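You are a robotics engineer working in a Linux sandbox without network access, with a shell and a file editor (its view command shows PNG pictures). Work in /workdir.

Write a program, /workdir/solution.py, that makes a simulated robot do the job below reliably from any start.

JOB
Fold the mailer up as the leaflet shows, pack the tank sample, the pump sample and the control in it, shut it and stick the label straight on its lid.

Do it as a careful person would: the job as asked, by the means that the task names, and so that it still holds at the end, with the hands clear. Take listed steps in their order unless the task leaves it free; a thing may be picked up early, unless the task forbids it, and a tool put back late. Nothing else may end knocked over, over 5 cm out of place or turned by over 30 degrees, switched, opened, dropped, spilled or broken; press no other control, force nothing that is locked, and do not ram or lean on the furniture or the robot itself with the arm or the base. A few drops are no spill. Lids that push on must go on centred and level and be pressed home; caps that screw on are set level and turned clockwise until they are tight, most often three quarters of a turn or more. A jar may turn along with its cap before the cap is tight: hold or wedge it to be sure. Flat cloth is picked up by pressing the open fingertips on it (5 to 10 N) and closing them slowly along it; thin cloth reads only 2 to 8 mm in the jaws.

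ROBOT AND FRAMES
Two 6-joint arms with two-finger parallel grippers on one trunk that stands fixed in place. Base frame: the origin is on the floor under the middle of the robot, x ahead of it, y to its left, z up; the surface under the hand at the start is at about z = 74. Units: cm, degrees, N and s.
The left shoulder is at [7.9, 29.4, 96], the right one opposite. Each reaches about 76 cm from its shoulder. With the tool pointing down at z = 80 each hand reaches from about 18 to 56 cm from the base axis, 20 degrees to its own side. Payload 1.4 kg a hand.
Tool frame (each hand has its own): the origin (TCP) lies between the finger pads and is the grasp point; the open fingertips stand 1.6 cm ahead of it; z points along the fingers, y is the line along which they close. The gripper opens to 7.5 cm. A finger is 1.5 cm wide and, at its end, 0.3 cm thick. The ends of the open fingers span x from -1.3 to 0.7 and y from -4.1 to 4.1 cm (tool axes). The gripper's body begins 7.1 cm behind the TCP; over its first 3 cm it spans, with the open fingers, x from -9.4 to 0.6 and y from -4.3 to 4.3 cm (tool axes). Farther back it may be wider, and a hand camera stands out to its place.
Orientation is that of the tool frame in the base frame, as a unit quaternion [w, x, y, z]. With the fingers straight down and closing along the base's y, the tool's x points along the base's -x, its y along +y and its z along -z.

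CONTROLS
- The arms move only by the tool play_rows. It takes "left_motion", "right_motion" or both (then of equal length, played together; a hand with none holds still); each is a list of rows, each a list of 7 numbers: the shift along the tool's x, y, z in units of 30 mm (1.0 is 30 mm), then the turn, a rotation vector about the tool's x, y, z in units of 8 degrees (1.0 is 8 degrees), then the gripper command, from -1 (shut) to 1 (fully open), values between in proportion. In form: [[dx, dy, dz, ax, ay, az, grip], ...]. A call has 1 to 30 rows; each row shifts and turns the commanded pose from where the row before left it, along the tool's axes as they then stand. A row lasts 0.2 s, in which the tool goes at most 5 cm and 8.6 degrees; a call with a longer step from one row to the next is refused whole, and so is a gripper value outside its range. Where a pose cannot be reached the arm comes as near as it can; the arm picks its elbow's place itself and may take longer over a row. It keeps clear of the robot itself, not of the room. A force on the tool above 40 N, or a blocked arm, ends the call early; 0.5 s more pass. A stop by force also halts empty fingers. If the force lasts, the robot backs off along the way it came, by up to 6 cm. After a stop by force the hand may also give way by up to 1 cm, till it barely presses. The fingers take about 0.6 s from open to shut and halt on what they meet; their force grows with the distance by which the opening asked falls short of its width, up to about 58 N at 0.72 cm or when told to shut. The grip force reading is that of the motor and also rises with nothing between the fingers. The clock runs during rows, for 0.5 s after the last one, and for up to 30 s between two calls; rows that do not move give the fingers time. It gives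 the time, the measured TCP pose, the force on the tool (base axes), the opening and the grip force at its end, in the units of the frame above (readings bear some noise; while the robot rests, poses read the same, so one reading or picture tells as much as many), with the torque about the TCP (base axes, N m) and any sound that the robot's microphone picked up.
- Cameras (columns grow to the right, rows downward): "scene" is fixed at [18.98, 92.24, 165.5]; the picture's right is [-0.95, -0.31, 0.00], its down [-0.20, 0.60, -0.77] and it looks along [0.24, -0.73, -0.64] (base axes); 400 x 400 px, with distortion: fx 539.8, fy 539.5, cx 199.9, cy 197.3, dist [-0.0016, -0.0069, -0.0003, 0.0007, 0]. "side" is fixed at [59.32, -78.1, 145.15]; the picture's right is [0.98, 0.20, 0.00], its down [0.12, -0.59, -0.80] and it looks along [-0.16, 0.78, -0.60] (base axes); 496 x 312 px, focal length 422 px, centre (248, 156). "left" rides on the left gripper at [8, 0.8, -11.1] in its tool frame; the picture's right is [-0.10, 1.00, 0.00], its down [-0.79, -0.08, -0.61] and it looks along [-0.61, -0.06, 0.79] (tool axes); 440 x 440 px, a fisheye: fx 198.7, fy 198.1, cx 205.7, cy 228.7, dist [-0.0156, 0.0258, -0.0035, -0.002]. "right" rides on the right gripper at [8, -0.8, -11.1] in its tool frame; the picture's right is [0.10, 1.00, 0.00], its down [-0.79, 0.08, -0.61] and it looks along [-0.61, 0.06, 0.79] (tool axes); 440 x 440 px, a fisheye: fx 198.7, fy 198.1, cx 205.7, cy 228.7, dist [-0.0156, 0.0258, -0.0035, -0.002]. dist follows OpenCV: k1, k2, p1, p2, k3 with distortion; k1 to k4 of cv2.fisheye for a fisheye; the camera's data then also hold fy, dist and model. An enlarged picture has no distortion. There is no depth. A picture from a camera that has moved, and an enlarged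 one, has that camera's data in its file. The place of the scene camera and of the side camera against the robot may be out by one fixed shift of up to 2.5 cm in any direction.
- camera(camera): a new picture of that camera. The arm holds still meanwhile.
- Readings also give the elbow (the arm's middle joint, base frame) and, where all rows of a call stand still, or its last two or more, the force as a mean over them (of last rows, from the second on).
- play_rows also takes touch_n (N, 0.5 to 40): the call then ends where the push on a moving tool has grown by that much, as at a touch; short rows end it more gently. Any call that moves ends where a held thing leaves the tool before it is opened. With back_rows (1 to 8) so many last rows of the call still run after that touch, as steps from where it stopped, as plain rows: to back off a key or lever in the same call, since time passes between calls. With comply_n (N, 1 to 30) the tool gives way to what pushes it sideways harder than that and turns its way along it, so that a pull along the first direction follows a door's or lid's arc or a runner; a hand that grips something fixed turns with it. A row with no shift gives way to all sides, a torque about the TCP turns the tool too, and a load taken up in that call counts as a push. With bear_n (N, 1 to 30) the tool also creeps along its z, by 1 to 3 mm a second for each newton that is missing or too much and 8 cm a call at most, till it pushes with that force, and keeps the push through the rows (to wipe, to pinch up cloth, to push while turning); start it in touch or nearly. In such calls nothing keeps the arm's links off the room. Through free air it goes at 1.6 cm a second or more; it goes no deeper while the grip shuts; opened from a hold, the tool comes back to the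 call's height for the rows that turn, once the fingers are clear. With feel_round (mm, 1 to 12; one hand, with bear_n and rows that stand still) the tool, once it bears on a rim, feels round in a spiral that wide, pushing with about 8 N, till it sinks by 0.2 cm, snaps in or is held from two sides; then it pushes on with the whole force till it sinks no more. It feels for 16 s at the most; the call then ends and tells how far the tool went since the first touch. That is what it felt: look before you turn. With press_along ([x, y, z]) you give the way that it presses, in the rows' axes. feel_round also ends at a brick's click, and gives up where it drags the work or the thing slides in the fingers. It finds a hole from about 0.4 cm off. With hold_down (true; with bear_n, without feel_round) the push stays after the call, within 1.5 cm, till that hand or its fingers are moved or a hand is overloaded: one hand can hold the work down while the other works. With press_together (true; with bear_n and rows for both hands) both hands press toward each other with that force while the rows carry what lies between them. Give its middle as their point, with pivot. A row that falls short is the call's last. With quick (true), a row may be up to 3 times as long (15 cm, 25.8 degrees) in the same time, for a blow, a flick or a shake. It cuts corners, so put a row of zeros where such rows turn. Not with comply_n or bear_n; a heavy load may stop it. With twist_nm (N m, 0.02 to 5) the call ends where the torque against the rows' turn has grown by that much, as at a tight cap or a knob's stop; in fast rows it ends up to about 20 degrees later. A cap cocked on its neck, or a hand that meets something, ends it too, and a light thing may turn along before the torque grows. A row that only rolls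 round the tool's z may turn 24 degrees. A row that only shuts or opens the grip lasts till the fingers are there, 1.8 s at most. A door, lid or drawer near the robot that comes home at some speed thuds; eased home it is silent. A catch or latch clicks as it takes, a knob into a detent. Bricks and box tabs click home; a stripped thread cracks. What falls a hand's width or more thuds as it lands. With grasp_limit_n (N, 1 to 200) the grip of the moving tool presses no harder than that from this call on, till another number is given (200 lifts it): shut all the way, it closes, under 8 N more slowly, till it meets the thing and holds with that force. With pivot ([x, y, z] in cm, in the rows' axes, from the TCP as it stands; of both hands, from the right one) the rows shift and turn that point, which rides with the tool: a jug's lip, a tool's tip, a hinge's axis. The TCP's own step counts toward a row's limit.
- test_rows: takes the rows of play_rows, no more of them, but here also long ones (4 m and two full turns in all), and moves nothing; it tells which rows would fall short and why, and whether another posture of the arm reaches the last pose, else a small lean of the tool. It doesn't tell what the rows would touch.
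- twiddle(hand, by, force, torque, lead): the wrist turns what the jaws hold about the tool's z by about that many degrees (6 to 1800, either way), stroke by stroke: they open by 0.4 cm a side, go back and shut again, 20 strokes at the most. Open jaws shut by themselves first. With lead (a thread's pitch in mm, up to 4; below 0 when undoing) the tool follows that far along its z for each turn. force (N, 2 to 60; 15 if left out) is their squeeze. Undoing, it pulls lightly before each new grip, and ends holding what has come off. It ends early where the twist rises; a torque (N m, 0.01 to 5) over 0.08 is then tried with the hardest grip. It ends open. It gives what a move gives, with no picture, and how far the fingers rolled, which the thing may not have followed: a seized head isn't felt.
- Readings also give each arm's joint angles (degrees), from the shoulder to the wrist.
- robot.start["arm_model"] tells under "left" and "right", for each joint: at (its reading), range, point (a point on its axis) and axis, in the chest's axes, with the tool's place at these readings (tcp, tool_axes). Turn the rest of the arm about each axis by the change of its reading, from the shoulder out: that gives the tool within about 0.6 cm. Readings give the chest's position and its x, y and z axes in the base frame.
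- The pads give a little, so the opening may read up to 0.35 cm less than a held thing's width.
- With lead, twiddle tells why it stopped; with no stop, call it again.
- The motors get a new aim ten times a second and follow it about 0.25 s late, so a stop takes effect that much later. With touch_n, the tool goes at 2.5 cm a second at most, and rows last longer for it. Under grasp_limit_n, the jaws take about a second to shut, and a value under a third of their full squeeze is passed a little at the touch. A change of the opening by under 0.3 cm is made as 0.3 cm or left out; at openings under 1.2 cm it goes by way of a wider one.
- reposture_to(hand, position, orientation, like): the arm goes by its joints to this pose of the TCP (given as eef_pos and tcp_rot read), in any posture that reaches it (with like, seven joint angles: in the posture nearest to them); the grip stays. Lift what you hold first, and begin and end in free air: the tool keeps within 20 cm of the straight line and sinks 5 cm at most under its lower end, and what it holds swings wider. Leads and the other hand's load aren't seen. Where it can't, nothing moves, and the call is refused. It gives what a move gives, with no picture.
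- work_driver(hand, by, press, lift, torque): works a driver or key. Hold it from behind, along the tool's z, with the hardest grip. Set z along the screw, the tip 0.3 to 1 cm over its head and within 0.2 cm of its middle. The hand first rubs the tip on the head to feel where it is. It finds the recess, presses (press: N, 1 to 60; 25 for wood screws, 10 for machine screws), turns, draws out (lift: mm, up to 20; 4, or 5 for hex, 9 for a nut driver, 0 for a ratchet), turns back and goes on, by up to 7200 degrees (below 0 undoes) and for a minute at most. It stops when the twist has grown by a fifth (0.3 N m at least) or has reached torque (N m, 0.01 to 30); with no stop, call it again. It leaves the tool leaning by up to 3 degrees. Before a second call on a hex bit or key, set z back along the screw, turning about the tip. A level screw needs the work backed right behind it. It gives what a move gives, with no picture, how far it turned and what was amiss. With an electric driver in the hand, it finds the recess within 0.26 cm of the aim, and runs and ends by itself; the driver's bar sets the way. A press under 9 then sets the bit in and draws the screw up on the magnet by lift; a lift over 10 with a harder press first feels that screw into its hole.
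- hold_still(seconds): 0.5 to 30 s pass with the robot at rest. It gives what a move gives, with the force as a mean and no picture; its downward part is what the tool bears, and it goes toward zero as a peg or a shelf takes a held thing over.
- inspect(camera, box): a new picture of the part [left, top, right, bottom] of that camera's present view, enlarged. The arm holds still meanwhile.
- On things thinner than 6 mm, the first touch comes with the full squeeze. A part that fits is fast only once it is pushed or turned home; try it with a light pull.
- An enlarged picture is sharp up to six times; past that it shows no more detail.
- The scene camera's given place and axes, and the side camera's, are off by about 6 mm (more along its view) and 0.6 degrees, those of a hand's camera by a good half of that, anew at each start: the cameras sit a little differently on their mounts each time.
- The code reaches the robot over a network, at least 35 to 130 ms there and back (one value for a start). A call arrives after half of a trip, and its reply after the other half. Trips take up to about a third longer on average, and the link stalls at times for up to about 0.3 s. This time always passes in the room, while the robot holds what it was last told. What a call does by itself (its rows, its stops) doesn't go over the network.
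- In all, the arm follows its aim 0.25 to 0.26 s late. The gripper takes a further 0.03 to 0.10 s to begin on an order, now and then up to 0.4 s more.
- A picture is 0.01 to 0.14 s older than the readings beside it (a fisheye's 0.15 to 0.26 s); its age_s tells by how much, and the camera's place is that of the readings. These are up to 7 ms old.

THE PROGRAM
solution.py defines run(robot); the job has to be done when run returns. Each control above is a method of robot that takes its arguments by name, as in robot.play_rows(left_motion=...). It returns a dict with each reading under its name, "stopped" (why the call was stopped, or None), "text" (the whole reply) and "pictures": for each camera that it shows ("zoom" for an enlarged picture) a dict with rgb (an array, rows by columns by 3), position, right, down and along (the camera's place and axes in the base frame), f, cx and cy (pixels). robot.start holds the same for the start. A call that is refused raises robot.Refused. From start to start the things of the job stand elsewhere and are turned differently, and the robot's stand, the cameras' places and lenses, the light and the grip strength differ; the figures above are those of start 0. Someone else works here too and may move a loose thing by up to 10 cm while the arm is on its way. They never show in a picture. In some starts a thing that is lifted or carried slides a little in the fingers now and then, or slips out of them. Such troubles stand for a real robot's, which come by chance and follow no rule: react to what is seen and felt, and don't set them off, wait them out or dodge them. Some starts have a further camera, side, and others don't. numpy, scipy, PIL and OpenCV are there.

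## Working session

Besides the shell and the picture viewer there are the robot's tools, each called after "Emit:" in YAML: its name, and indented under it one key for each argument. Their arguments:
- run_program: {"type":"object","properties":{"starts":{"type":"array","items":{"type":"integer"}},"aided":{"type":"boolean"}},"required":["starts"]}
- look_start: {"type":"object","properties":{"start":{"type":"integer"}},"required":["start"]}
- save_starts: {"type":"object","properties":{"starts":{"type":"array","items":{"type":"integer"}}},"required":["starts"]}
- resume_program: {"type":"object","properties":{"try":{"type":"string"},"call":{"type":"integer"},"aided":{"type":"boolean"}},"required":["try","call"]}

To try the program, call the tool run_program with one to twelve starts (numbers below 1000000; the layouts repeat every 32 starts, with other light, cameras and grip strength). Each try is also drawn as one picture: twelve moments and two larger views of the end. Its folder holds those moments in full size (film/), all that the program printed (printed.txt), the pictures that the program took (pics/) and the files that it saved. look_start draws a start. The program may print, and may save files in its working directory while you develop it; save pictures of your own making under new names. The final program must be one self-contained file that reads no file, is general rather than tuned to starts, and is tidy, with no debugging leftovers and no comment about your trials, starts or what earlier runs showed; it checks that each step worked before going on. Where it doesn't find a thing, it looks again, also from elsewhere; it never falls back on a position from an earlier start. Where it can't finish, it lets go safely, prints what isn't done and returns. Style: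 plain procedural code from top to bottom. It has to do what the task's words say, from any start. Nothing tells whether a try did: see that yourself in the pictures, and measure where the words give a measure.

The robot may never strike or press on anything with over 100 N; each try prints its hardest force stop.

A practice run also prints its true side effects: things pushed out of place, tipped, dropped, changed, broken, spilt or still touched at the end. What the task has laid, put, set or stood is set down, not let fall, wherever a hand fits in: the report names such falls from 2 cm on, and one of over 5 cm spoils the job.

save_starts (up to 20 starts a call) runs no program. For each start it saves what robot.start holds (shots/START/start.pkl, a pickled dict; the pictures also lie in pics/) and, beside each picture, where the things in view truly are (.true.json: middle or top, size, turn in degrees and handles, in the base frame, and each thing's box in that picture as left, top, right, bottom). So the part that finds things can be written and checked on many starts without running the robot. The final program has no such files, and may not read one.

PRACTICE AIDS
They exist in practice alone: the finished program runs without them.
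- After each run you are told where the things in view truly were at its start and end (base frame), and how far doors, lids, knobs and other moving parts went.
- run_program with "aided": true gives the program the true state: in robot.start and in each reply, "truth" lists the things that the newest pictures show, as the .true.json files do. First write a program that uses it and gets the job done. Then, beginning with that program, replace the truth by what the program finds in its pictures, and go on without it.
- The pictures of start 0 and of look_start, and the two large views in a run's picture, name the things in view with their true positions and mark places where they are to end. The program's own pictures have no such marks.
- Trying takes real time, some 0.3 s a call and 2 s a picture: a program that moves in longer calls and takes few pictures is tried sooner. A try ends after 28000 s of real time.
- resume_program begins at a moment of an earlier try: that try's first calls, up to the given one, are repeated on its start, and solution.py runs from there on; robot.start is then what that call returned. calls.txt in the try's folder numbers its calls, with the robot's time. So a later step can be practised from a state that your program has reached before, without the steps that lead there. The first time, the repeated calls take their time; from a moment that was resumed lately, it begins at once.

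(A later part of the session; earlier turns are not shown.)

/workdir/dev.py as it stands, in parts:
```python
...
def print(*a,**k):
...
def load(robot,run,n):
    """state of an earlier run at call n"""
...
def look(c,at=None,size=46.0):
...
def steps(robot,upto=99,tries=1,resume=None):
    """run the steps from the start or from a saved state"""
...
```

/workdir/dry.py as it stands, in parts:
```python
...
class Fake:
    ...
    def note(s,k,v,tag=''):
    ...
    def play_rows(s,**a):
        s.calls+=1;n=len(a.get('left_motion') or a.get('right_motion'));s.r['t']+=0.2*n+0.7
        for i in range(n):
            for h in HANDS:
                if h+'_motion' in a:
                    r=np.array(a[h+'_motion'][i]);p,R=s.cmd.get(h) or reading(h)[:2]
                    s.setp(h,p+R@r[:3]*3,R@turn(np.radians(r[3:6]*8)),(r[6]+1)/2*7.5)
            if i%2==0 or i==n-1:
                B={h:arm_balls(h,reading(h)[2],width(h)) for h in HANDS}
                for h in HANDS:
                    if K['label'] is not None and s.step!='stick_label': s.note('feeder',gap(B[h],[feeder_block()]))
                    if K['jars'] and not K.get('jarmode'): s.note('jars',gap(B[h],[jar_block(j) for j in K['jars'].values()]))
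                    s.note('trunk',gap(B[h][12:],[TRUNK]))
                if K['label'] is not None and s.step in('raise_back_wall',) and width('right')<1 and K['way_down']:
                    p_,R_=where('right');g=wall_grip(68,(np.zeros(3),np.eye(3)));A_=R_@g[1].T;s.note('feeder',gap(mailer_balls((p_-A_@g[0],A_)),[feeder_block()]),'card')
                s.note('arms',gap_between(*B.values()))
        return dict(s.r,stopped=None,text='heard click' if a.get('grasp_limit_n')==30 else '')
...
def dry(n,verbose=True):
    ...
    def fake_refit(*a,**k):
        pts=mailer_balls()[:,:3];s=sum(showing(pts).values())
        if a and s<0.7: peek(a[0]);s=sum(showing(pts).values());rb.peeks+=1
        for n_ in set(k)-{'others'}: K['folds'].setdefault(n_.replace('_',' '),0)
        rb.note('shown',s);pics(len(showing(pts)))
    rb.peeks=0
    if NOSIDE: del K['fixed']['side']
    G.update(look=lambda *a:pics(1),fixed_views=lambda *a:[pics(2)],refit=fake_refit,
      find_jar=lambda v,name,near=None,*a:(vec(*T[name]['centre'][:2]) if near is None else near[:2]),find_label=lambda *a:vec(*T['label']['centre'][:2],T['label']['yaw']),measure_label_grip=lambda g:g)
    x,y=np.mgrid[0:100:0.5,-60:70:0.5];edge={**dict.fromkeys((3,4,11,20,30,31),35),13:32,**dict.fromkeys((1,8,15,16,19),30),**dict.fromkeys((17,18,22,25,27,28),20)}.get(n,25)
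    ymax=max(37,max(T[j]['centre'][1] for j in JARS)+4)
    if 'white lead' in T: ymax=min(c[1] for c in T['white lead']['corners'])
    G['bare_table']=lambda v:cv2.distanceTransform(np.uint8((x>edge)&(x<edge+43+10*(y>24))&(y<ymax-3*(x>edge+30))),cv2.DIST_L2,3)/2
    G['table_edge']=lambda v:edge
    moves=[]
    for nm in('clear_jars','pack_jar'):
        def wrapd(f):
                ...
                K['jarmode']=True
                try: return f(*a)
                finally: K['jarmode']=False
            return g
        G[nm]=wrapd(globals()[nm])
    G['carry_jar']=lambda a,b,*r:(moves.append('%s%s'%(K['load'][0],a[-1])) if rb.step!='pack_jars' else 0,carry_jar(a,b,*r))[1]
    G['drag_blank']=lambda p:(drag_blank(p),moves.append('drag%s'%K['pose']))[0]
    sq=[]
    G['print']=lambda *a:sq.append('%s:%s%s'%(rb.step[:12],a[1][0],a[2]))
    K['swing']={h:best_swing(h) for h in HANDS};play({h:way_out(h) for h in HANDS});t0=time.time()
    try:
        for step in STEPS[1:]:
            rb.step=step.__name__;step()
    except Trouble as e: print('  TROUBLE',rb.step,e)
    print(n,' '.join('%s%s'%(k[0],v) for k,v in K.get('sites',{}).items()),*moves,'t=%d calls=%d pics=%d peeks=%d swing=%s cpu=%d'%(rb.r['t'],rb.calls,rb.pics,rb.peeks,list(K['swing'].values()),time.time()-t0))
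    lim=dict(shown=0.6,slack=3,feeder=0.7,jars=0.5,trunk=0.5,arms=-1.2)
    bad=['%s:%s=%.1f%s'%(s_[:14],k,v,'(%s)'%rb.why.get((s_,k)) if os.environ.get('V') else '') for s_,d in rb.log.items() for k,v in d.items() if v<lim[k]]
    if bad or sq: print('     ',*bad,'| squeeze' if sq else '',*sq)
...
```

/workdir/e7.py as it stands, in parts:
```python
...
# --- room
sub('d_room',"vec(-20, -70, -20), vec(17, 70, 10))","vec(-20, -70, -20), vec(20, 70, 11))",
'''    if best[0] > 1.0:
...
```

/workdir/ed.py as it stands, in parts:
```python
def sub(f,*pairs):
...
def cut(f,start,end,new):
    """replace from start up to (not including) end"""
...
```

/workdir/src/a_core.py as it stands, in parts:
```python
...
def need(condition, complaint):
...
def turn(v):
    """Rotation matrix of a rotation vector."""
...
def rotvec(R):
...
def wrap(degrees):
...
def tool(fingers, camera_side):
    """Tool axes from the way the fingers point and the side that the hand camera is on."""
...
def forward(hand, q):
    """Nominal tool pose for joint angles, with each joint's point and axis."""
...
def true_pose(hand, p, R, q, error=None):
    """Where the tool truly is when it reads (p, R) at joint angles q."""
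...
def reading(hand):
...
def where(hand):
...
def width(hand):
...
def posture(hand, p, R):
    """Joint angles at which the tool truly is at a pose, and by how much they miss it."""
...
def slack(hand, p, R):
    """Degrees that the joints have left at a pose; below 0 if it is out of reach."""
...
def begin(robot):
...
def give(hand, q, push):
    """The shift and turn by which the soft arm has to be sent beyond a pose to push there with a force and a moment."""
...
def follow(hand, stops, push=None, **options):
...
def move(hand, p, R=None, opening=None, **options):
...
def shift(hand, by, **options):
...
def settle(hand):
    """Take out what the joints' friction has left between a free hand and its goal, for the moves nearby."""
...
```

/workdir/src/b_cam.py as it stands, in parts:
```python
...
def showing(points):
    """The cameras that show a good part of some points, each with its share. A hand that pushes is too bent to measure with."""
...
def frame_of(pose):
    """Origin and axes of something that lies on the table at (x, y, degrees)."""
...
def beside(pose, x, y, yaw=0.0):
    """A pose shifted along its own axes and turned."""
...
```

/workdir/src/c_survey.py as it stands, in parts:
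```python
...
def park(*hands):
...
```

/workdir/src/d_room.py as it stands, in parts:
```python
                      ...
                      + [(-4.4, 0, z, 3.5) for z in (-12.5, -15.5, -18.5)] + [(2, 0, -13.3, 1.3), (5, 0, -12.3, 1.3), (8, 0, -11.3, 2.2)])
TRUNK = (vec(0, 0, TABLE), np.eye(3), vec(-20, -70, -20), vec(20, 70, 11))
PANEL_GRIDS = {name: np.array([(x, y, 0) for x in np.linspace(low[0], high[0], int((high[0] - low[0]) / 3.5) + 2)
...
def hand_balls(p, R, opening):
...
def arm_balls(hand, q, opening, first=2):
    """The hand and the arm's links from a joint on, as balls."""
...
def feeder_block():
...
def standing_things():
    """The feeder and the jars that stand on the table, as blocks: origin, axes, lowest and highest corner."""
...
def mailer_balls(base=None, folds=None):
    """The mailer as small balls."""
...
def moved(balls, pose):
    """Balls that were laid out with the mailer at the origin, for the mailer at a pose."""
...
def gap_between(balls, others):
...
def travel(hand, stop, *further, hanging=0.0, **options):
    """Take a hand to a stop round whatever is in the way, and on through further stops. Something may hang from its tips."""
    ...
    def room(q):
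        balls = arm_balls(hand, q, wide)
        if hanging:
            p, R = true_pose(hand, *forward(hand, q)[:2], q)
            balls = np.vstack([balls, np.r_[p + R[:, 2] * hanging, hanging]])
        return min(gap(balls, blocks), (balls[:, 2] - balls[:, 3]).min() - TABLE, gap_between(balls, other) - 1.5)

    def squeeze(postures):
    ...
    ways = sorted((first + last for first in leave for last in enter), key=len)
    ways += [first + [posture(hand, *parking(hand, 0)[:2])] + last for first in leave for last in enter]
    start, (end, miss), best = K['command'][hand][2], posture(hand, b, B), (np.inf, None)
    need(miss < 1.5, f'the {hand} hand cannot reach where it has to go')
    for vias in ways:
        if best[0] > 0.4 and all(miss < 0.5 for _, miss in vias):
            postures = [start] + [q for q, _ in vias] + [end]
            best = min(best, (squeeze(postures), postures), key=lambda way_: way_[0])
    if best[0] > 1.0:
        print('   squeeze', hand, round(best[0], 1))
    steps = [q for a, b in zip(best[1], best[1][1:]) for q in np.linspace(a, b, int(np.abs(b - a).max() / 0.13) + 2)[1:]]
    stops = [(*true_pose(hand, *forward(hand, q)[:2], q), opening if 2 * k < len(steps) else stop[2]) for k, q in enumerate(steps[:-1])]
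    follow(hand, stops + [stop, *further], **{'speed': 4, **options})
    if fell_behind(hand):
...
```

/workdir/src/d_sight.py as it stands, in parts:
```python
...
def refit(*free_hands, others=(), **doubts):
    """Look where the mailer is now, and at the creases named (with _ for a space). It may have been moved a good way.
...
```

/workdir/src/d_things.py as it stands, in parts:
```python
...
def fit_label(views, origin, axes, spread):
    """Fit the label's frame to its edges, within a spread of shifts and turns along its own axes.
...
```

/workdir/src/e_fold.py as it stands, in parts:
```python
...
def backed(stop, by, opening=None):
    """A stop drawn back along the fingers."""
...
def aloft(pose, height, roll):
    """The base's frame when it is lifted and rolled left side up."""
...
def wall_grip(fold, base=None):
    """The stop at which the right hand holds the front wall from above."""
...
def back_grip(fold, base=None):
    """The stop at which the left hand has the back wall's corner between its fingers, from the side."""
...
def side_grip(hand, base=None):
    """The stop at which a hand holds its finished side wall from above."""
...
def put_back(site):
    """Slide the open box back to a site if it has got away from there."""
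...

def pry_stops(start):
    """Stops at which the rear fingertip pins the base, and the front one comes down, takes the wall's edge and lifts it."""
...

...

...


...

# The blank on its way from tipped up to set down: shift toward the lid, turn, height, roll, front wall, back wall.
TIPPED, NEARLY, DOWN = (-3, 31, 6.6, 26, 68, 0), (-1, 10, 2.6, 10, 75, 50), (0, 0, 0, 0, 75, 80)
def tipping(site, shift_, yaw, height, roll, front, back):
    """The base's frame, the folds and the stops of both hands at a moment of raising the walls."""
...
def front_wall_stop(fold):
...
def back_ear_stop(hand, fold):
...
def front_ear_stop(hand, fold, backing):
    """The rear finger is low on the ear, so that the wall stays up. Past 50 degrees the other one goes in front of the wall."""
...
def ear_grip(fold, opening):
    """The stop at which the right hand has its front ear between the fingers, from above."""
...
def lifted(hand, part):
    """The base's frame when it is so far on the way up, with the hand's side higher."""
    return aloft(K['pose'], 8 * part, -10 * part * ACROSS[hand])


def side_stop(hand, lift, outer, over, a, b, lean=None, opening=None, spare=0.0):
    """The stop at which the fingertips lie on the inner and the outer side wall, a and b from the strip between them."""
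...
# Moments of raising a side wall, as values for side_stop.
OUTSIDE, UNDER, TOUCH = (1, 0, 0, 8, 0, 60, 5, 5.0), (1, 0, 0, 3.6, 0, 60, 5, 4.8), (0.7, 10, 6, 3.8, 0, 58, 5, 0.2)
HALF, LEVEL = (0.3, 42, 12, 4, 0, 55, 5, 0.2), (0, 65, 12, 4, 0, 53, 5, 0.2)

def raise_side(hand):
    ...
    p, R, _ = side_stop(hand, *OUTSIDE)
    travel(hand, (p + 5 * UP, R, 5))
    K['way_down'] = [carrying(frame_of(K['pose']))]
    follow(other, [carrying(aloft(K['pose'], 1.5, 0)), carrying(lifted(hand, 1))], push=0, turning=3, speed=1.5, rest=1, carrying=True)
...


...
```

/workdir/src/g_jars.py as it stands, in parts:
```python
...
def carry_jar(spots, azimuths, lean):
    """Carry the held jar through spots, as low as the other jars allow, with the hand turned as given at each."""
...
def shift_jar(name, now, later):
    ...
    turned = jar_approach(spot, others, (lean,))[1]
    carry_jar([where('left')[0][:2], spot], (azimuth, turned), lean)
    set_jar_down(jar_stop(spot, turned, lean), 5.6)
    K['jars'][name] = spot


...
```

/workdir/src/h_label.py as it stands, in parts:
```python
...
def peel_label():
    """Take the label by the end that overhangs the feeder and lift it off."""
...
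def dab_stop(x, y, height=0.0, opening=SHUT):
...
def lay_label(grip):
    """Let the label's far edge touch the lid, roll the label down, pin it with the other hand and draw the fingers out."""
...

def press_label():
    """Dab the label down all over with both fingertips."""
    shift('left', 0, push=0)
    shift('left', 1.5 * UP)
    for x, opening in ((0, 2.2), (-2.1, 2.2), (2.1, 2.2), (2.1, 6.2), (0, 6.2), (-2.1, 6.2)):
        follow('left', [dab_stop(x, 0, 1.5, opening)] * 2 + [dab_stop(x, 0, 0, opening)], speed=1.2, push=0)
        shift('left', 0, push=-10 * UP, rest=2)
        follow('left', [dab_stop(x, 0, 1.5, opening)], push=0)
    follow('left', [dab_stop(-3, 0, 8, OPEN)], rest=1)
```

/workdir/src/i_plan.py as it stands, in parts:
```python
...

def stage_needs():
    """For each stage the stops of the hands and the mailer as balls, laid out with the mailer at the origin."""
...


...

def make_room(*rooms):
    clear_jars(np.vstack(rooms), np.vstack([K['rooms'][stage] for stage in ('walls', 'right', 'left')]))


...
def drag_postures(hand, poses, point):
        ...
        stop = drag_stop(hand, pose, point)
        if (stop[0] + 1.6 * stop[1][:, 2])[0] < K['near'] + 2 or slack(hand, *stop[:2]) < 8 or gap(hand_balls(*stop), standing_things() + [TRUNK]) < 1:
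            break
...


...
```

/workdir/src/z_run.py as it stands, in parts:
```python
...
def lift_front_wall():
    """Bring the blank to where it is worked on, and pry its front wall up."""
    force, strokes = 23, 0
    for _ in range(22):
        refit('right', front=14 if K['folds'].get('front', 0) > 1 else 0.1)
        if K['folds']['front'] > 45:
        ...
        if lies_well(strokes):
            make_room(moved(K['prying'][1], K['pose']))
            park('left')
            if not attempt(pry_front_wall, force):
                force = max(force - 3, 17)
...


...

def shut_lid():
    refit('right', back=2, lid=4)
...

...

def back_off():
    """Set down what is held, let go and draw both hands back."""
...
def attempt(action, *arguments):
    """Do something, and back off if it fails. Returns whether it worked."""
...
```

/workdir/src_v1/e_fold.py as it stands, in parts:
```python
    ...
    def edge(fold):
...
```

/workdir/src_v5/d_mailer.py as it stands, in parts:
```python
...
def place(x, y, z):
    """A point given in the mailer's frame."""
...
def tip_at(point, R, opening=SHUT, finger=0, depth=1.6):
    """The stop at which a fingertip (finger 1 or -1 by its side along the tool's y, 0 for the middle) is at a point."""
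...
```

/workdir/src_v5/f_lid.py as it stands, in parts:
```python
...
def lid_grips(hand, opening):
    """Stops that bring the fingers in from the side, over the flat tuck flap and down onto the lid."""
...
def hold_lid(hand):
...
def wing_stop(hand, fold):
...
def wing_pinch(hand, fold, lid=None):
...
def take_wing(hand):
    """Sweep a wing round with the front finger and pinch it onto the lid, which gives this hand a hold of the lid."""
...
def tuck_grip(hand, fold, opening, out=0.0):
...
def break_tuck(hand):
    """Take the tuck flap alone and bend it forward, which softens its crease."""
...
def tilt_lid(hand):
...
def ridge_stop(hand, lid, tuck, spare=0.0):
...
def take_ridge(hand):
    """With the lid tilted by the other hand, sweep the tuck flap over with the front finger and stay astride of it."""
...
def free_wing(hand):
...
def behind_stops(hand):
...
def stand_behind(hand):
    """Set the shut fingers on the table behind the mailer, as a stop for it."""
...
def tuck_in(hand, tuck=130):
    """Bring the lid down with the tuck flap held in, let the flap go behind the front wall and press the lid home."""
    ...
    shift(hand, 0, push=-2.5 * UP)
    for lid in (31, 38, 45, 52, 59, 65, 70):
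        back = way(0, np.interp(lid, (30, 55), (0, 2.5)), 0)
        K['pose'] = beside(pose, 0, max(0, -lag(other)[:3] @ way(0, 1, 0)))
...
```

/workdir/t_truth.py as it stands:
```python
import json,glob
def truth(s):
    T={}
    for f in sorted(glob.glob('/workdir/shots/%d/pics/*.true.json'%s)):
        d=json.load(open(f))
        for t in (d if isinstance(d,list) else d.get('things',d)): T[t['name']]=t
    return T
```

Emit:
run_program:
  starts: [0]
  aided: true

```text
start 0: the program ran to its end; ended at 3 s after 57 calls; force stops 0; side effects: none; picture: runs/116_start0/film.png
truly, at the start (base frame, cm): mailer middle [38.9, -0.7, 74.1], turned -102.0 degrees; tank sample middle [42.1, 31.8, 75.7], turned -121.0 degrees; mailer inside top [39.3, -0.8, 74.3], turned -102.0 degrees; pump sample middle [55.2, 18.7, 75.7], turned -37.0 degrees; control middle [60.1, 28.1, 75.7], turned -14.0 degrees; label middle [55.5, -27.8, 81.5], turned -85.0 degrees; mailer left inner wall middle [42.7, 17.0, 74.1], turned to -0.0 degrees (shut 90.0, open 0.0); mailer left wall top middle [42.0, 13.9, 74.1], turned to -0.0 degrees (shut 90.0, open 0.0); mailer left front ear middle [33.4, 11.4, 74.1], turned to -0.0 degrees (shut 90.0, open 0.0); mailer left outer wall middle [41.3, 10.8, 74.1], turned to -0.0 degrees (shut 90.0, open 0.0); mailer left back ear middle [48.9, 8.1, 74.1], turned to 0.0 degrees (shut 90.0, open 0.0); mailer front wall middle [31.0, 1.0, 74.1], turned to 0.0 degrees (shut 90.0, open 0.0); mailer left lid wing middle [56.6, 5.5, 74.1], turned to 0.0 degrees (shut 90.0, open 0.0); mailer back wall middle [46.8, -2.4, 74.1], turned to -0.0 degrees (shut 90.0, open 0.0); mailer lid middle [54.5, -4.1, 74.1], turned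 to -0.0 degrees (shut 90.0, open 0.0); white lead middle [38.4, 49.0, 74.2]
truly, at the end (base frame, cm): mailer middle [38.9, -0.7, 74.1], turned -102.0 degrees; tank sample middle [42.1, 31.8, 75.7], turned -121.0 degrees; mailer inside top [39.3, -0.8, 74.3], turned -102.0 degrees; pump sample middle [55.2, 18.7, 75.7], turned -37.0 degrees; control middle [60.1, 28.1, 75.7], turned -14.0 degrees; label middle [55.5, -27.8, 81.5], turned -85.0 degrees; mailer left inner wall middle [42.7, 17.0, 74.1], turned to -0.0 degrees (shut 90.0, open 0.0); mailer left wall top middle [42.0, 13.9, 74.1], turned to -0.0 degrees (shut 90.0, open 0.0); mailer left front ear middle [33.4, 11.4, 74.1], turned to -0.0 degrees (shut 90.0, open 0.0); mailer left outer wall middle [41.3, 10.8, 74.1], turned to -0.0 degrees (shut 90.0, open 0.0); mailer left back ear middle [48.9, 8.1, 74.1], turned to 0.0 degrees (shut 90.0, open 0.0); mailer front wall middle [31.0, 1.0, 74.1], turned to 0.0 degrees (shut 90.0, open 0.0); mailer left lid wing middle [56.6, 5.5, 74.1], turned to 0.0 degrees (shut 90.0, open 0.0); mailer back wall middle [46.8, -2.4, 74.1], turned to -0.0 degrees (shut 90.0, open 0.0); mailer lid middle [54.5, -4.1, 74.1], turned to -0.0 degrees (shut 90.0, open 0.0); white lead middle [38.4, 49.0, 74.2]
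truly, parts that move: mailer left inner wall turns from 90 (shut) to 0 (open) degrees: -0 at the start, -0 to -0 on the way, -0 at the end; mailer left wall top turns from 90 (shut) to 0 (open) degrees: -0 at the start, -0 to -0 on the way, -0 at the end; mailer left front ear turns from 90 (shut) to 0 (open) degrees: -0 at the start, -0 to -0 on the way, -0 at the end; mailer left outer wall turns from 90 (shut) to 0 (open) degrees: -0 at the start, -0 to -0 on the way, -0 at the end; mailer left back ear turns from 90 (shut) to 0 (open) degrees: 0 at the start, 0 to 0 on the way, 0 at the end; mailer front wall turns from 90 (shut) to 0 (open) degrees: 0 at the start, 0 to 0 on the way, 0 at the end; mailer left lid wing turns from 90 (shut) to 0 (open) degrees: 0 at the start, 0 to 0 on the way, 0 at the end; mailer back wall turns from 90 (shut) to 0 (open) degrees: -0 at the start, -0 to -0 on the way, -0 at the end
left hand would fall short: row 23, 24, 25, 26, 27, 28, 29, 30 (row 23: the arm would meet the robot's body; short by 1.2 cm and 0.0 degrees; no clear posture reaches the last pose from here)
```

```bash
cd /workdir; cat > t_probe.py <<'EOF'
from dev import *
class R_: start=pickle.load(open('shots/0/start.pkl','rb'))
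begin(R_)
for h in HANDS: K['error'][h]=np.zeros(24)
last=None
for hand,nm,z,y,R,t in pickle.load(open('probe.pkl','rb')):
    m=re.search(r'\(row (\d+): ([^;]*); short by ([\d.]+)',t)
    if (hand,nm,z)!=last: print('\n',hand[0],nm,z,end=': ');last=(hand,nm,z)
    if not m: print('y%d free'%y,end=' | ');continue
    x=38-(int(m[1])-1)+float(m[3]);p=vec(x,y*SIDE[hand],z)
    B=hand_balls(p,R,7.5);k=np.argmin(B[:,0]-B[:,3])
    print('y%d x%.0f %s'%(y,x,'B(%.1f,%.0f,%.0f)'%(B[k,0]-B[k,3],B[k,1],B[k,2]) if 'body' in m[2] else m[2][:8]),end=' | ')
EOF
python3 t_probe.py; python3 - <<'EOF'
import cv2,numpy as np
a=cv2.imread('/workdir/start0/pics/000_scene.png');b=cv2.imread('/workdir/start0/pics/000_side.png')
b=cv2.copyMakeBorder(b,0,a.shape[0]-b.shape[0],0,0,0) if b.shape[0]<a.shape[0] else b
cv2.imwrite('/workdir/v/a.png',np.hstack([a,b[:a.shape[0]]]))
EOF
```

```text
 l camIn 77: y10 x17 B(7.0,10,88) | 
 l camSide 77: y10 x23 B(16.1,9,83) | 
 l lean 77: y10 x31 B(16.6,13,83) | 
 r camIn 77: y-10 x40 the arm  | y0 x17 B(6.9,0,88) | y10 x17 B(7.0,-10,88) | y20 x18 B(8.2,-20,88) | y30 x21 B(10.4,-30,88) | y40 x17 B(7.0,-40,88) | 
 r camIn 84: y-10 x43 the arm  | y0 x17 B(7.0,0,95) | y10 x17 B(6.9,-10,95) | y20 x17 B(6.9,-20,95) | y30 x23 B(12.6,-30,95) | y40 x17 B(6.9,-40,95) | 
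 r camIn 95: y-10 x49 joint 4  | y0 x39 joint 4  | y10 free | y20 x11 B(0.8,-20,106) | y30 x16 B(5.9,-30,106) | y40 x11 B(0.5,-40,106) | 
 r camSide 77: y-10 x47 the arm  | y0 x23 B(16.1,1,83) | y10 x23 B(16.1,-9,83) | y20 x23 B(16.1,-19,83) | y30 x23 B(16.1,-29,83) | y40 x23 B(16.1,-39,83) | 
 r camSide 84: y-10 x48 the arm  | y0 x37 the arm  | y10 x21 B(14.6,-9,90) | y20 x21 B(14.6,-19,90) | y30 x21 B(14.6,-29,90) | y40 x21 B(14.6,-39,90) | 
 r camSide 95: y-10 x50 joint 4  | y0 x39 joint 4  | y10 free | y20 free | y30 x18 B(10.8,-29,101) | y40 x17 B(9.9,-39,101) | 
 r lean 77: y-10 x31 B(16.6,7,83) | y0 x31 B(16.8,-3,83) | y10 x31 B(16.8,-13,83) | y20 x31 B(16.7,-23,83) | y30 x31 B(16.6,-33,83) | y40 x31 B(16.6,-43,83) | 
 r lean 84: y-10 x19 B(5.2,7,90) | y0 x19 B(5.1,-3,90) | y10 x19 B(5.2,-13,90) | y20 x23 B(9.3,-23,90) | y30 x24 B(9.5,-33,90) | y40 x17 B(3.0,-43,90) | 
 r lean 95: y-10 free | y0 free | y10 free | y20 x16 B(1.7,-23,101) | y30 x24 B(9.4,-33,101) | y40 x12 joint 4  | 
```

View /workdir/v/a.png

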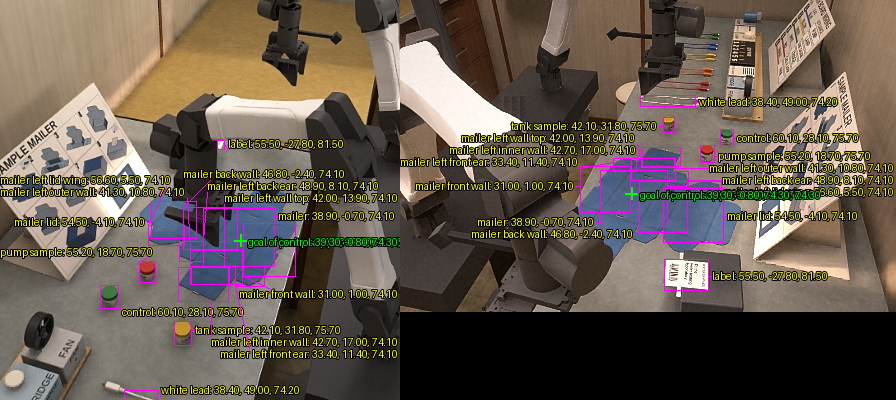

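```bash
cd /workdir; cat > t_x.py <<'EOF'
from dev import *
K.update(pickle.load(open(sorted(glob.glob('st/115_51/s*.pkl'))[3],'rb'))[0])
T=(vec(0,0,TABLE),np.eye(3),vec(-20,-70,-20),vec(17,70,10))
for run,n in (('115_51',188),('115_51',189)):
    K.update(pickle.load(open('st/%s/c%03d.pkl'%(run,n),'rb'))[0])
    for nm,(p,R,q) in (('read',reading('right')),('cmd',K['command']['right'])):
        print(n,nm,p,R[:,2],R[:,0],width('right'),[round(gap(hand_balls(p,R,o),[T]),1) for o in (0,7.5)],round(gap(arm_balls('right',q,0)[28:],[T]),1))
K['pose']=vec(38,0,-90);K['folds']={};K['contact']['right']=vec(0,-3.3,1.6)
for y,yaw in ((0,-85),(6,-75),(-2,-100)):
  K['pose']=vec(41,y,yaw)
  for st_ in (0,12,25):
    p,R,_=pry_stops(st_)[-1];q,_=posture('right',p,R);g=give('right',q,np.r_[0,0,-23,0,0,0]);A=frame_of(K['pose'])[1]
    print(y,yaw,st_,np.degrees(q),g[:3]@A,np.degrees(g[3:]@A),round(slack('right',p,R)),round(slack('right',p+g[:3],turn(g[3:])@R)))
EOF
python3 t_x.py; grep -n "187\|188" runs/115_start51/calls.txt | cut -c1-300 | head -3
```

```text
188 read [24.77 1.52 82.21] [0.34 0.3 -0.89] [0.15 -0.95 -0.26] 0.0 [np.float64(3.3), np.float64(0.2)] 6.1
188 cmd [24.77 1.52 82.21] [0.34 0.3 -0.89] [0.15 -0.95 -0.26] 0.0 [np.float64(3.3), np.float64(0.2)] 6.1
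189 read [24.77 1.41 82.13] [0.34 0.3 -0.89] [0.14 -0.95 -0.26] 0.0 [np.float64(3.3), np.float64(0.1)] 6.1
189 cmd [24.77 1.52 82.21] [0.34 0.3 -0.89] [0.15 -0.95 -0.26] 0.0 [np.float64(3.3), np.float64(0.2)] 6.1
0 -85 0 [42.75 56.21 72.16 65.44 78.38 -51.52] [0.59 -1.54 -5.48] [-4.26 -0.61 0.97] 23 27
0 -85 12 [38.6 70.87 46.85 88 70.15 -58.42] [0.24 0.35 -6.54] [0.65 0.52 2.51] 0 0
0 -85 25 [38.48 71.45 45.53 88 70.78 -58.32] [0.25 0.22 -6.56] [0.23 0.4 2.38] 0 0
6 -75 0 [47.71 67.55 49.62 77.38 79.58 -56.5] [0.45 -1.81 -6.58] [-5.46 -0.5 0.82] 11 14
6 -75 12 [44.31 74.06 37.83 88 72.11 -61.23] [0.6 -0.68 -6.77] [-2.46 -1.18 1.75] 0 0
6 -75 25 [44.22 74.73 36.38 88 72.67 -61.21] [0.62 -0.84 -6.82] [-2.91 -1.27 1.63] 0 0
-2 -100 0 [41.04 53.57 77.18 60.41 75.53 -38.23] [1.1 -1.02 -5.2] [-2.81 -2.02 1.31] 28 32
-2 -100 12 [35.58 71.64 46.8 88 64.57 -48.25] [0.35 0.97 -6.77] [2.69 0.78 3.59] 0 8
-2 -100 25 [35.42 71.9 46.04 87.71 65.39 -48.05] [0.37 0.86 -6.74] [2.3 0.59 3.42] 0 8
130:130 188.5 s play_rows
187:187 266.4 s camera
188:188 269.5 s play_rows
```

```bash
cd /workdir; cat > e8.py <<'EOF'
from ed import *
sub('d_room',"vec(-20, -70, -20), vec(20, 70, 11))","vec(-20, -70, -20), vec(17, 70, 10))",
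'''        balls = arm_balls(hand, q, wide)
        if hanging:
            p, R = true_pose(hand, *forward(hand, q)[:2], q)
            balls = np.vstack([balls, np.r_[p + R[:, 2] * hanging, hanging]])
        return min(gap(balls, blocks), (balls[:, 2] - balls[:, 3]).min() - TABLE, gap_between(balls, other) - 1.5)
''','''        balls, (p, R, _, _) = arm_balls(hand, q, wide), forward(hand, q)
        if hanging:
            balls = np.vstack([balls, np.r_[p + R[:, 2] * hanging, hanging]])
        return min(gap(balls, blocks), (balls[:, 2] - balls[:, 3]).min() - TABLE, gap_between(balls, other) - 1.5,
                   gap(hand_balls(p, R, OPEN), [TRUNK]))
''',"TRUNK = (","# The robot keeps its hands off its trunk as if their fingers were open.\nTRUNK = (",
'''    if best[0] > 1.0:
        print('   squeeze', hand, round(best[0], 1))
''','''    if best[0] > 1.5:
        print('   squeeze', hand, round(best[0], 1))
''')
cut('e_','def pry_stops','# The blank on its way','''def pry_stops(hand, start):
    """Stops at which the rear fingertip pins the base, and the front one comes down, takes the wall's edge and lifts it."""
    inset, side = min(2.0, 7.1 - 5.72 * cos(start)), ACROSS[hand]
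    pin = place(3.5 * side, inset - 5.15, CARD)

    def stop(rock, opening):
        return tip_at(pin, tool(way(0, -sin(rock - 2.3), -cos(rock - 2.3)), way(side, 0, 0)), opening, -side)

    edges = [vec(inset + 5.72 * cos(fold), 5.72 * sin(fold)) for fold in np.linspace(start, start + (24 if start < 4 else 46), 7)]
    rocks = [np.degrees(np.arctan2(edge[1], edge[0]) - np.arctan2(edges[0][1], edges[0][0])) for edge in edges]
    return [stop(0, OPEN)] + [stop(rock, edge @ vec(cos(rock), sin(rock))) for rock, edge in zip(rocks, edges)]


def pry_front_wall(hand, force):
    """One fingertip pins the base, the other one takes the wall's edge and lifts it by rocking the hand."""
    start, rear = max(0, K['folds'].get('front', 0.0)), -ACROSS[hand]
    (p, R, _), *rocking = pry_stops(hand, start)
    travel(hand, (p + 5 * UP, R, OPEN), (p + 1.5 * UP, R, OPEN))
    move(hand, p + 0.7 * UP, speed=0.4)
    settle(hand)
    K['contact'][hand] = vec(0, rear * (1.5 if start < 4 else 3.5), 1.6)
    follow(hand, [(p, R, OPEN)] * 2, speed=0.4, push=-16 * UP)
    follow(hand, [backed(rocking[0], 0, 0)], grasp_limit_n=12, rest=1)
    K['contact'][hand] = vec(0, rear * 3.3, 1.6)
    K['folds']['front'] = np.interp(start, (0, 5, 18, 26, 45), (6, 16, 30, 50, 62))
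    follow(hand, [backed(stop, 0, 0) for stop in rocking[1:]], push=-force * UP, turning=4)
    p, R = where(hand)
    pin = p + R @ vec(0, rear * width(hand) / 2, 1.6)
    follow(hand, [tip_at(pin + 0.4 * UP, R, opening, rear) for opening in np.linspace(width(hand), OPEN, 4)[1:]]
           + [tip_at(pin + 9 * UP, rocking[0][1], OPEN, rear)], push=0, rest=1, grasp_limit_n=200)
    K['contact'][hand] = vec(0, 0, 1.6)


''')
cut('i_','def stage_needs','def make_room','''def work(stops, card):
    """What a stage needs: the stops of the hands, and as balls the mailer, it with the hands, and the open hands."""
    return dict(stops=stops, card=card, balls=np.vstack([card] + [hand_balls(*stop) for _, stop in stops]),
                bulk=np.vstack([hand_balls(p, R, OPEN) for _, (p, R, _) in stops]))


def stage_needs():
    """The work of prying with either hand and of each later stage, laid out with the mailer at the origin."""
    kept = K['pose'], K['folds']
    K['pose'], K['folds'] = np.zeros(3), {}
    prying = {hand: work([(hand, pry_stops(hand, 0)[0]), (hand, pry_stops(hand, 25)[-1]), ('right', wall_grip(58, frame_of((0, 2, 0)))),
                          ('right', wall_grip(68))], np.vstack([mailer_balls(), mailer_balls(frame_of((0, 3, 0)))])) for hand in ('right', 'left')}
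    moments = [tipping(K['pose'], *moment) for moment in ((*TIPPED[:2], 0.5, 0, *TIPPED[4:]), TIPPED, NEARLY, DOWN)]
    needs = {'walls': work([('right', moments[0][2]['right']), ('left', backed(moments[1][2]['left'], 8.5, 5)), ('left', back_grip(130))]
                           + [pair for _, _, stops in moments[1:] for pair in stops.items()],
                           np.vstack([mailer_balls(base, folds) for base, folds, _ in moments]))}
    K['folds'] = {'front': 87, 'back': 88}
    for hand in ('right', 'left'):
        stops = [back_ear_stop(hand, fold) for fold in (-25, 30, 148)] + [front_ear_stop(hand, fold, 7) for fold in (-35, 0, 30, 65, 100)]
        stops += [backed(stops[0], 3), backed(stops[3], 3)] + [ear_grip(0, 3.5), ear_grip(50, 0)] * (hand == 'right')
        stops += [side_stop(hand, *moment) for moment in (OUTSIDE, LEVEL, (0, 90, 90, 4, 0, 45, 5.4), (0, 90, 180, 4, 3.8))]
        holding = ([('right', backed(front_wall_stop(40), 3)), ('left', back_grip(88, lifted(hand, 1)))]
                   + [('left', backed(back_grip(88), by, 3)) for by in (0, 4, 8)]
                   if hand == 'right' else [('right', side_grip('right', base)) for base in (None, lifted(hand, 1))])
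        needs[hand] = work([(hand, stop) for stop in stops] + holding, mailer_balls())
        K['folds'].update({hand + ' ' + part: 90 for part in ('outer', 'top', 'inner', 'front ear', 'back ear')})
    needs['lid'] = work([(hand, stop) for hand in HANDS for stop in lid_grips(hand, 4.5)[::3]]
                        + [('right', stop) for stop in (wing_stop('right', -25), wing_stop('right', 155), tuck_grip('right', 60, 0),
                                                        ridge_stop('right', 30, 0), ridge_stop('right', 70, 130))]
                        + [('left', stop) for stop in (wing_pinch('left', -25), wing_pinch('left', 174, 30), behind_stops('left')[-1])],
                        mailer_balls())
    K['pose'], K['folds'] = kept
    return prying, needs


def merit_of(work_, site, enough=-np.inf):
    """How well (up to 10) some work is within reach and clear of feeder and trunk, with the mailer at a site."""
    merit = min(10, 5 * gap(moved(work_['balls'], site), [feeder_block()]) + 2, 4 * gap(moved(work_['bulk'], site), [TRUNK]) + 4)
    origin, axes = frame_of(site)
    for hand, (p, R, _) in work_['stops']:
        if merit > enough:
            merit = min(merit, slack(hand, origin + axes @ (p - TABLE * UP), axes @ R))
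    return merit


def way_clear(card, start, goal):
    """How far the mailer stays from the feeder on the straight way between two poses."""
    poses = np.linspace(start, start + (*(goal - start)[:2], wrap(goal[2] - start[2])), 5)
    return gap(np.vstack([moved(card, pose) for pose in poses]), [feeder_block()])


def best_site(works, liked, neighbour=None):
    """The site of most merit for any of some works: near a liked one, well on the table and with a free way to a neighbouring pose."""
    card, sites, best = works[0]['card'], [], (-np.inf, None)
    for site in np.mgrid[max(33, K['near'] + 6):47:1.5, -8:21:2.0, -110:-59:5.0].reshape(3, -1).T:
        cost = max(0, moved(card, site)[:, 0].max() - K['far']) + (0 if neighbour is None else 4 * max(0, 1.5 - way_clear(card, site, neighbour)))
        sites += [(np.linalg.norm((site - liked) * (0.4, 0.25, 0.08)) + cost, site, work_) for work_ in works]
    for cost, site, work_ in sorted(sites, key=lambda option: option[0] - merit_of(option[2], option[1], np.inf)):
        best = max(best, (merit_of(work_, site, best[0] + cost) - cost, site), key=lambda option: option[0])
    return best[1]


def plan_sites():
    """Choose where each stage is done, and note the room that it takes."""
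    prying, needs = stage_needs()
    sites = {'walls': best_site([needs['walls']], (40.5, 0, -90))}
    sites['pry'] = best_site(list(prying.values()), beside(sites['walls'], 0, -5, 5), beside(sites['walls'], 0, *TIPPED[:2]))
    for stage, before, liked in (('right', 'walls', (40.5, 0, -90)), ('left', 'right', (40.5, -2, -90)), ('lid', 'left', (40.5, 0, -90))):
        sites[stage] = best_site([needs[stage]], liked, sites[before])
    rooms = {'pry': moved(prying['right']['balls'], sites['pry'])}
    for stage, before in zip(needs, ['pry', *needs]):
        rooms[stage] = np.vstack([moved(needs[stage]['balls'], sites[stage]), moved(needs[stage]['card'], (sites[stage] + sites[before]) / 2)])
    K.update(sites=sites, rooms=rooms, prying=prying)


def best_prying(pose):
    """The merit of prying the front wall up at a pose, and the hand to do it."""
    return max((merit_of(work_, pose), hand) for hand, work_ in K['prying'].items())


def lies_well(strokes):
    """Whether the blank's front wall can be pried up where it lies. Less will do after each stroke that was to mend that."""
    off, begun = K['pose'] - K['sites']['pry'], K['folds'].get('front', 0) > 3
    near = np.linalg.norm(vec(*off[:2], wrap(off[2])) / (3.5, 6, 20)) < (2.2 if begun else 1) and K['pose'][0] > K['near'] + 5 - begun
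    return near and best_prying(K['pose'])[0] > min(best_prying(K['sites']['pry'])[0] - 3, 6) - 4 * begun - strokes


''')
sub('i_',"gap(hand_balls(*stop), standing_things() + [TRUNK]) < 1:","gap(hand_balls(*stop), standing_things()) < 1 or gap(hand_balls(*stop[:2], OPEN), [TRUNK]) < 1:",
"        if (stop[0] + 1.6 * stop[1][:, 2])[0] < K['near'] + 2 or slack(hand, *stop[:2]) < 8 or gap(","        if (stop[0] + 1.6 * stop[1][:, 2])[0] < K['near'] + 2 or slack(hand, *stop[:2]) < 8:\n            break\n        if gap(")
sub('z_',"    force, strokes = 23, 0\n","    force, strokes, hand = 23, 0, 'right'\n","refit('right', front=14 if","refit(hand, front=14 if",
'''            make_room(moved(K['prying'][1], K['pose']))
            park('left')
            if not attempt(pry_front_wall, force):''','''            hand = best_prying(K['pose'])[1]
            make_room(moved(K['prying'][hand]['balls'], K['pose']))
            park(OTHER[hand])
            if not attempt(pry_front_wall, hand, force):''')
sub('g_','''    carry_jar([where('left')[0][:2], spot], (azimuth, turned), lean)
''','''    line = np.linspace(where('left')[0][:2], spot, 9)
    handy = line[np.abs(np.linalg.norm(line - K['arm']['left']['point'][0][:2], axis=1) - 38).argmin()]
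    carry_jar([line[0], handy, handy, spot], (azimuth, azimuth, turned, turned), lean)
''')
sub('dry.py',"s.note('trunk',gap(B[h][12:],[TRUNK]))","s.note('trunk',gap(hand_balls(*reading(h)[:2],OPEN),[TRUNK]))","lim=dict(shown=0.6,slack=3,feeder=0.7,jars=0.5,trunk=0.5,arms=-1.2)","lim=dict(shown=0.6,slack=-1,feeder=0.2,jars=0.2,trunk=-0.3,arms=-1.2)",
"' '.join('%s%s'%(k[0],v) for k,v in K.get('sites',{}).items()),*moves,'t=%d calls=%d pics=%d peeks=%d swing=%s cpu=%d'%(rb.r['t'],rb.calls,rb.pics,rb.peeks,list(K['swing'].values()),time.time()-t0))","' '.join('%s%s'%(k[0],v) for k,v in list(K.get('sites',{}).items())[:3]),best_prying(K['sites']['pry'])[1][0],len(moves),'t=%d'%rb.r['t'])",
"s_[:14]","s_[:12]","[-34:]","[-20:]")
EOF
python3 e8.py; (V=1 OMP_NUM_THREADS=1 python3 dry.py $(seq 0 2 31) > d1.txt 2>&1 &  V=1 OMP_NUM_THREADS=1 python3 dry.py $(seq 1 2 31) > d2.txt 2>&1; wait); cat d1.txt d2.txt | grep -v MISS | cut -c1-250 | sed 's/^ *//' | tr '\n' ' ' | sed 's/ \([0-9]* w\[\)/\n\1/g'
```

```text
0 w[40.5 0 -90] p[34.5 0 -85] r[37.5 2 -80] l 3 t=657 lift_front_w:trunk=-0.3(empt182/pry_front157) 
2 w[40.5 0 -90] p[34.5 0 -85] r[40.5 4 -95] l 3 t=670 lift_front_w:trunk=-0.3(empt182/pry_front157) 
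4 w[41 0 -90] p[41 2 -65] r[41 0 -85] l 4 t=669
6 w[40.5 2 -90] p[36 2 -85] r[37.5 6 -80] l 2 t=658
8 w[40.5 0 -90] p[36 0 -80] r[40.5 0 -85] l 6 t=729
10 w[40.5 0 -90] p[34.5 0 -85] r[40.5 0 -85] l 4 t=677 lift_front_w:trunk=-0.3(empt182/pry_front157) 
12 w[40.5 0 -90] p[34.5 0 -85] r[40.5 0 -85] l 2 t=636 lift_front_w:trunk=-0.3(empt182/pry_front157) 
14 w[40.5 4 -90] p[36 4 -85] r[36 16 -70] l 7 t=753
16 w[40.5 0 -90] p[36 0 -80] r[39 4 -80] l 4 t=686
18 w[37.5 6 -90] p[34.5 6 -90] r[37.5 10 -85] l 2 t=647 raise_back_w:trunk=-0.6(p_and_f176/travel109) 
20 w[41 0 -90] p[41 2 -65] r[41 0 -85] l 1 t=645
22 w[39 6 -90] p[34.5 6 -90] r[37.5 6 -90] l 1 t=632 raise_back_w:trunk=-0.6(p_and_f176/travel109) fold_right_e:feeder=0.2(old_back282/sweep236) fold_right_s:feeder=-0.2(_side92/raise_sid348) 
24 w[39 6 -85] p[34.5 8 -80] r[36 12 -80] l 0 t=607 fold_right_s:feeder=0.1(_side92/raise_sid348) 
26 w[40.5 0 -90] p[34.5 0 -85] r[40.5 2 -100] l 3 t=670 lift_front_w:trunk=-0.3(empt182/pry_front157) 
28 w[39 2 -95] p[34.5 2 -90] r[37.5 6 -95] l 2 t=643 raise_back_w:trunk=-0.6(p_and_f176/travel109) fold_right_s:feeder=-0.6(_side92/raise_sid348) 
30 w[41 0 -90] p[41 6 -70] r[44 -6 -95] l 1 t=652
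1 w[40.5 0 -90] p[36 0 -80] r[40.5 0 -85] l 6 t=725
3 w[41 0 -90] p[41 2 -65] r[41 6 -80] l 4 t=676
5 w[39 0 -95] p[34.5 2 -85] r[37.5 10 -75] l 1 t=643
7 w[40.5 0 -90] p[34.5 0 -85] r[40.5 0 -90] l 3 t=664 lift_front_w:trunk=-0.3(empt182/pry_front157) 
9 w[40.5 4 -90] p[36 4 -85] r[36 16 -70] l 4 t=685 fold_right_s:feeder=0.2(_side92/raise_sid348) 
11 w[41 0 -90] p[41 2 -65] r[41 4 -80] l 3 t=651
13 w[41 0 -90] p[38 0 -75] r[41 0 -85] l 2 t=656
15 w[40.5 0 -90] p[36 0 -80] r[40.5 2 -100] l 3 t=681 fold_right_s:feeder=-0.5(_side92/raise_sid348) fold_left_ea:jars=-0.0(hold_mail89/let_go73) 
17 w[39 0 -90] p[33 0 -60] r[39 8 -75] l 3 t=671 lift_front_w:trunk=-0.6(empt182/pry_front157) 
19 w[39 10 -85] p[36 10 -80] r[39 8 -95] l 1 t=640 fold_right_e:feeder=-0.2(old_back282/sweep236) fold_right_s:feeder=-0.6(_side92/raise_sid348) fold_left_ea:feeder=-0.7(fold_ears65/slide104) fold_left_si:feeder=-2.2(_side92/raise_sid351) 
21 w[40.5 8 -85] p[36 8 -80] r[39 10 -100] l 7 t=725 fold_right_e:feeder=-0.1(old_back282/sweep236) fold_right_s:feeder=-1.3(_side92/raise_sid348) 
23 w[40.5 12 -80] p[36 12 -75] r[39 10 -95] l 2 t=649 fold_right_e:feeder=-0.6(old_back282/sweep236) fold_right_s:feeder=-0.4(_side92/raise_sid348) fold_left_ea:feeder=-0.6(old_back282/sweep236) fold_left_si:feeder=-1.3(_side92/raise_sid351) 
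25 w[39 2 -85] p[33 2 -60] r[37.5 6 -95] l 4 t=703 lift_front_w:trunk=-0.4(empt182/pry_front157) 
27 w[42 4 -80] p[37.5 4 -75] r[37.5 12 -70] l 4 t=691 lift_front_w:feeder=-0.4(empt182/drag_blan154) 
29 w[40.5 0 -90] p[34.5 0 -85] r[39 8 -75] l 3 t=661 lift_front_w:trunk=-0.3(empt182/pry_front157) 
31 w[41 0 -90] p[41 6 -70] r[42.5 -4 -90] l 1 t=618 
```

```bash
cd /workdir; cat > e9.py <<'EOF'
from ed import *
sub('i_',"beside(sites['walls'], 0, -5, 5)","beside(sites['walls'], 0, -4, 5)")
sub('e_',"aloft(K['pose'], 8 * part,","aloft(K['pose'], 10 * part,","(0.7, 10, 6, 3.8, 0, 58, 5, 0.2)","(0.6, 10, 6, 3.8, 0, 58, 5, 0.2)","(0.3, 42, 12, 4, 0, 55, 5, 0.2)","(0.25, 42, 12, 4, 0, 55, 5, 0.2)",
"    travel(hand, (p + 5 * UP, R, 5))\n    K['way_down']","    travel(hand, (p + 3 * UP, R, 5))\n    K['way_down']")
sub('f_','''    for lid in (31, 38, 45, 52, 59, 65, 70):
''','''    for lid in [each for each in (31, 38, 45, 52, 59, 65) if each > K['folds']['lid'] - 7] + [70]:
''')
cut('z_','def shut_lid','def back_off','''def lid_is_shut():
    """Look whether the lid is shut, or how far it has sprung back."""
    states = [{'lid': lid, 'tuck': 76, 'left wing': 95} for lid in (17, 30, 42, 54, 66)]
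    states += [{'lid': lid, 'tuck': tuck, 'left wing': wing} for lid in (0, 17) for tuck, wing in ((0, 0), (0, 95), (33, 95)) if K['again']]
    refit('left', others=states, lid=5)
    return K['folds']['lid'] > 84


def shut_lid():
    if K['again'] and lid_is_shut():
        return
    if K['folds'].get('tuck', 0) < 50:
        refit('right', back=2, lid=4)
        put_back(K['sites']['lid'])
        hold_lid('right')
        take_wing('left')
        break_tuck('right')
        refit('right', tuck=8)
        tilt_lid('left')
        refit('right', lid=4, tuck=6)
        take_ridge('right')
        free_wing('left')
    else:
        put_back(K['sites']['lid'])
        refit('right', lid=4, tuck=6)
        take_ridge('right')
        shift('left', 0, push=0)
    refit('left', lid=5)
    stand_behind('left')
    tuck_in('right')
    need(lid_is_shut(), 'the lid does not stay shut')


def stick_label():
    if not K['again'] or label_on_lid() is None:
        park('left')
        lay_label(peel_label())
    else:
        travel('left', dab_stop(0, 0, 3))
    press_label()
    off = label_on_lid()
    need(off is not None, 'the label is not on the lid')
    print(f'The label is {np.linalg.norm(off[:2]):.1f} cm from its place and turned by {abs(off[2]):.0f} degrees.')


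''')
cut('h_','def press_label',None,'''def press_label():
    """Dab the label down all over with both fingertips."""
    shift('left', 0, push=0)
    shift('left', 1.5 * UP)
    for x, opening in ((0, 2.2), (-2.1, 2.2), (2.1, 2.2), (2.1, 6.2), (0, 6.2), (-2.1, 6.2)):
        follow('left', [dab_stop(x, 0, 1.5, opening)] * 2 + [dab_stop(x, 0, 0, opening)], speed=1.2, push=0)
        shift('left', 0, push=-10 * UP, rest=2)
        follow('left', [dab_stop(x, 0, 1.5, opening)], push=0)
    follow('left', [dab_stop(-3, 0, 8, OPEN)], rest=1)


def label_on_lid():
    """How far the label is shifted and turned from its place on the lid; None if it is not there."""
    refit('left')
    seat, axes = place(*LABEL_SEAT), frame_of(K['pose'])[1]
    views = [look(camera, seat, 24) for camera in showing(seat + np.mgrid[-3:4:3, -4:5:4, 0:1].reshape(3, -1).T @ axes.T)]
    p, A, share = fit_label(views, seat, axes, (1, 1, 0.05, 0.2, 0.2, 8)) if views else (seat, axes, 0)
    return np.r_[((p - seat) @ axes)[:2], np.degrees(rotvec(axes.T @ A)[2])] if share > 0.4 else None
''')
sub('dry.py',"measure_label_grip=lambda g:g)","measure_label_grip=lambda g:g,label_on_lid=lambda:np.zeros(3))","G['print']=lambda *a:sq.append(","G['print']=lambda *a:len(a)>2 and sq.append(")
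EOF
python3 e9.py; V=1 OMP_NUM_THREADS=1 python3 dry.py 21 4 | cut -c1-250
cat > solution.py <<'EOF'
import sys; sys.path.insert(0,'/workdir')
from dev import *
def run(robot):
    DEV['quiet']=True
    steps(robot,tries=3)
EOF
cp -r src src_v6
```

```text
21 w[40.5 8 -85] p[36 8 -80] r[39 10 -100] l 7 t=725
      fold_right_e:feeder=-0.1(old_back282/sweep236) fold_right_s:feeder=-0.2(_side92/raise_sid348) 
4 w[41 0 -90] p[41 2 -65] r[41 0 -85] l 4 t=669
```

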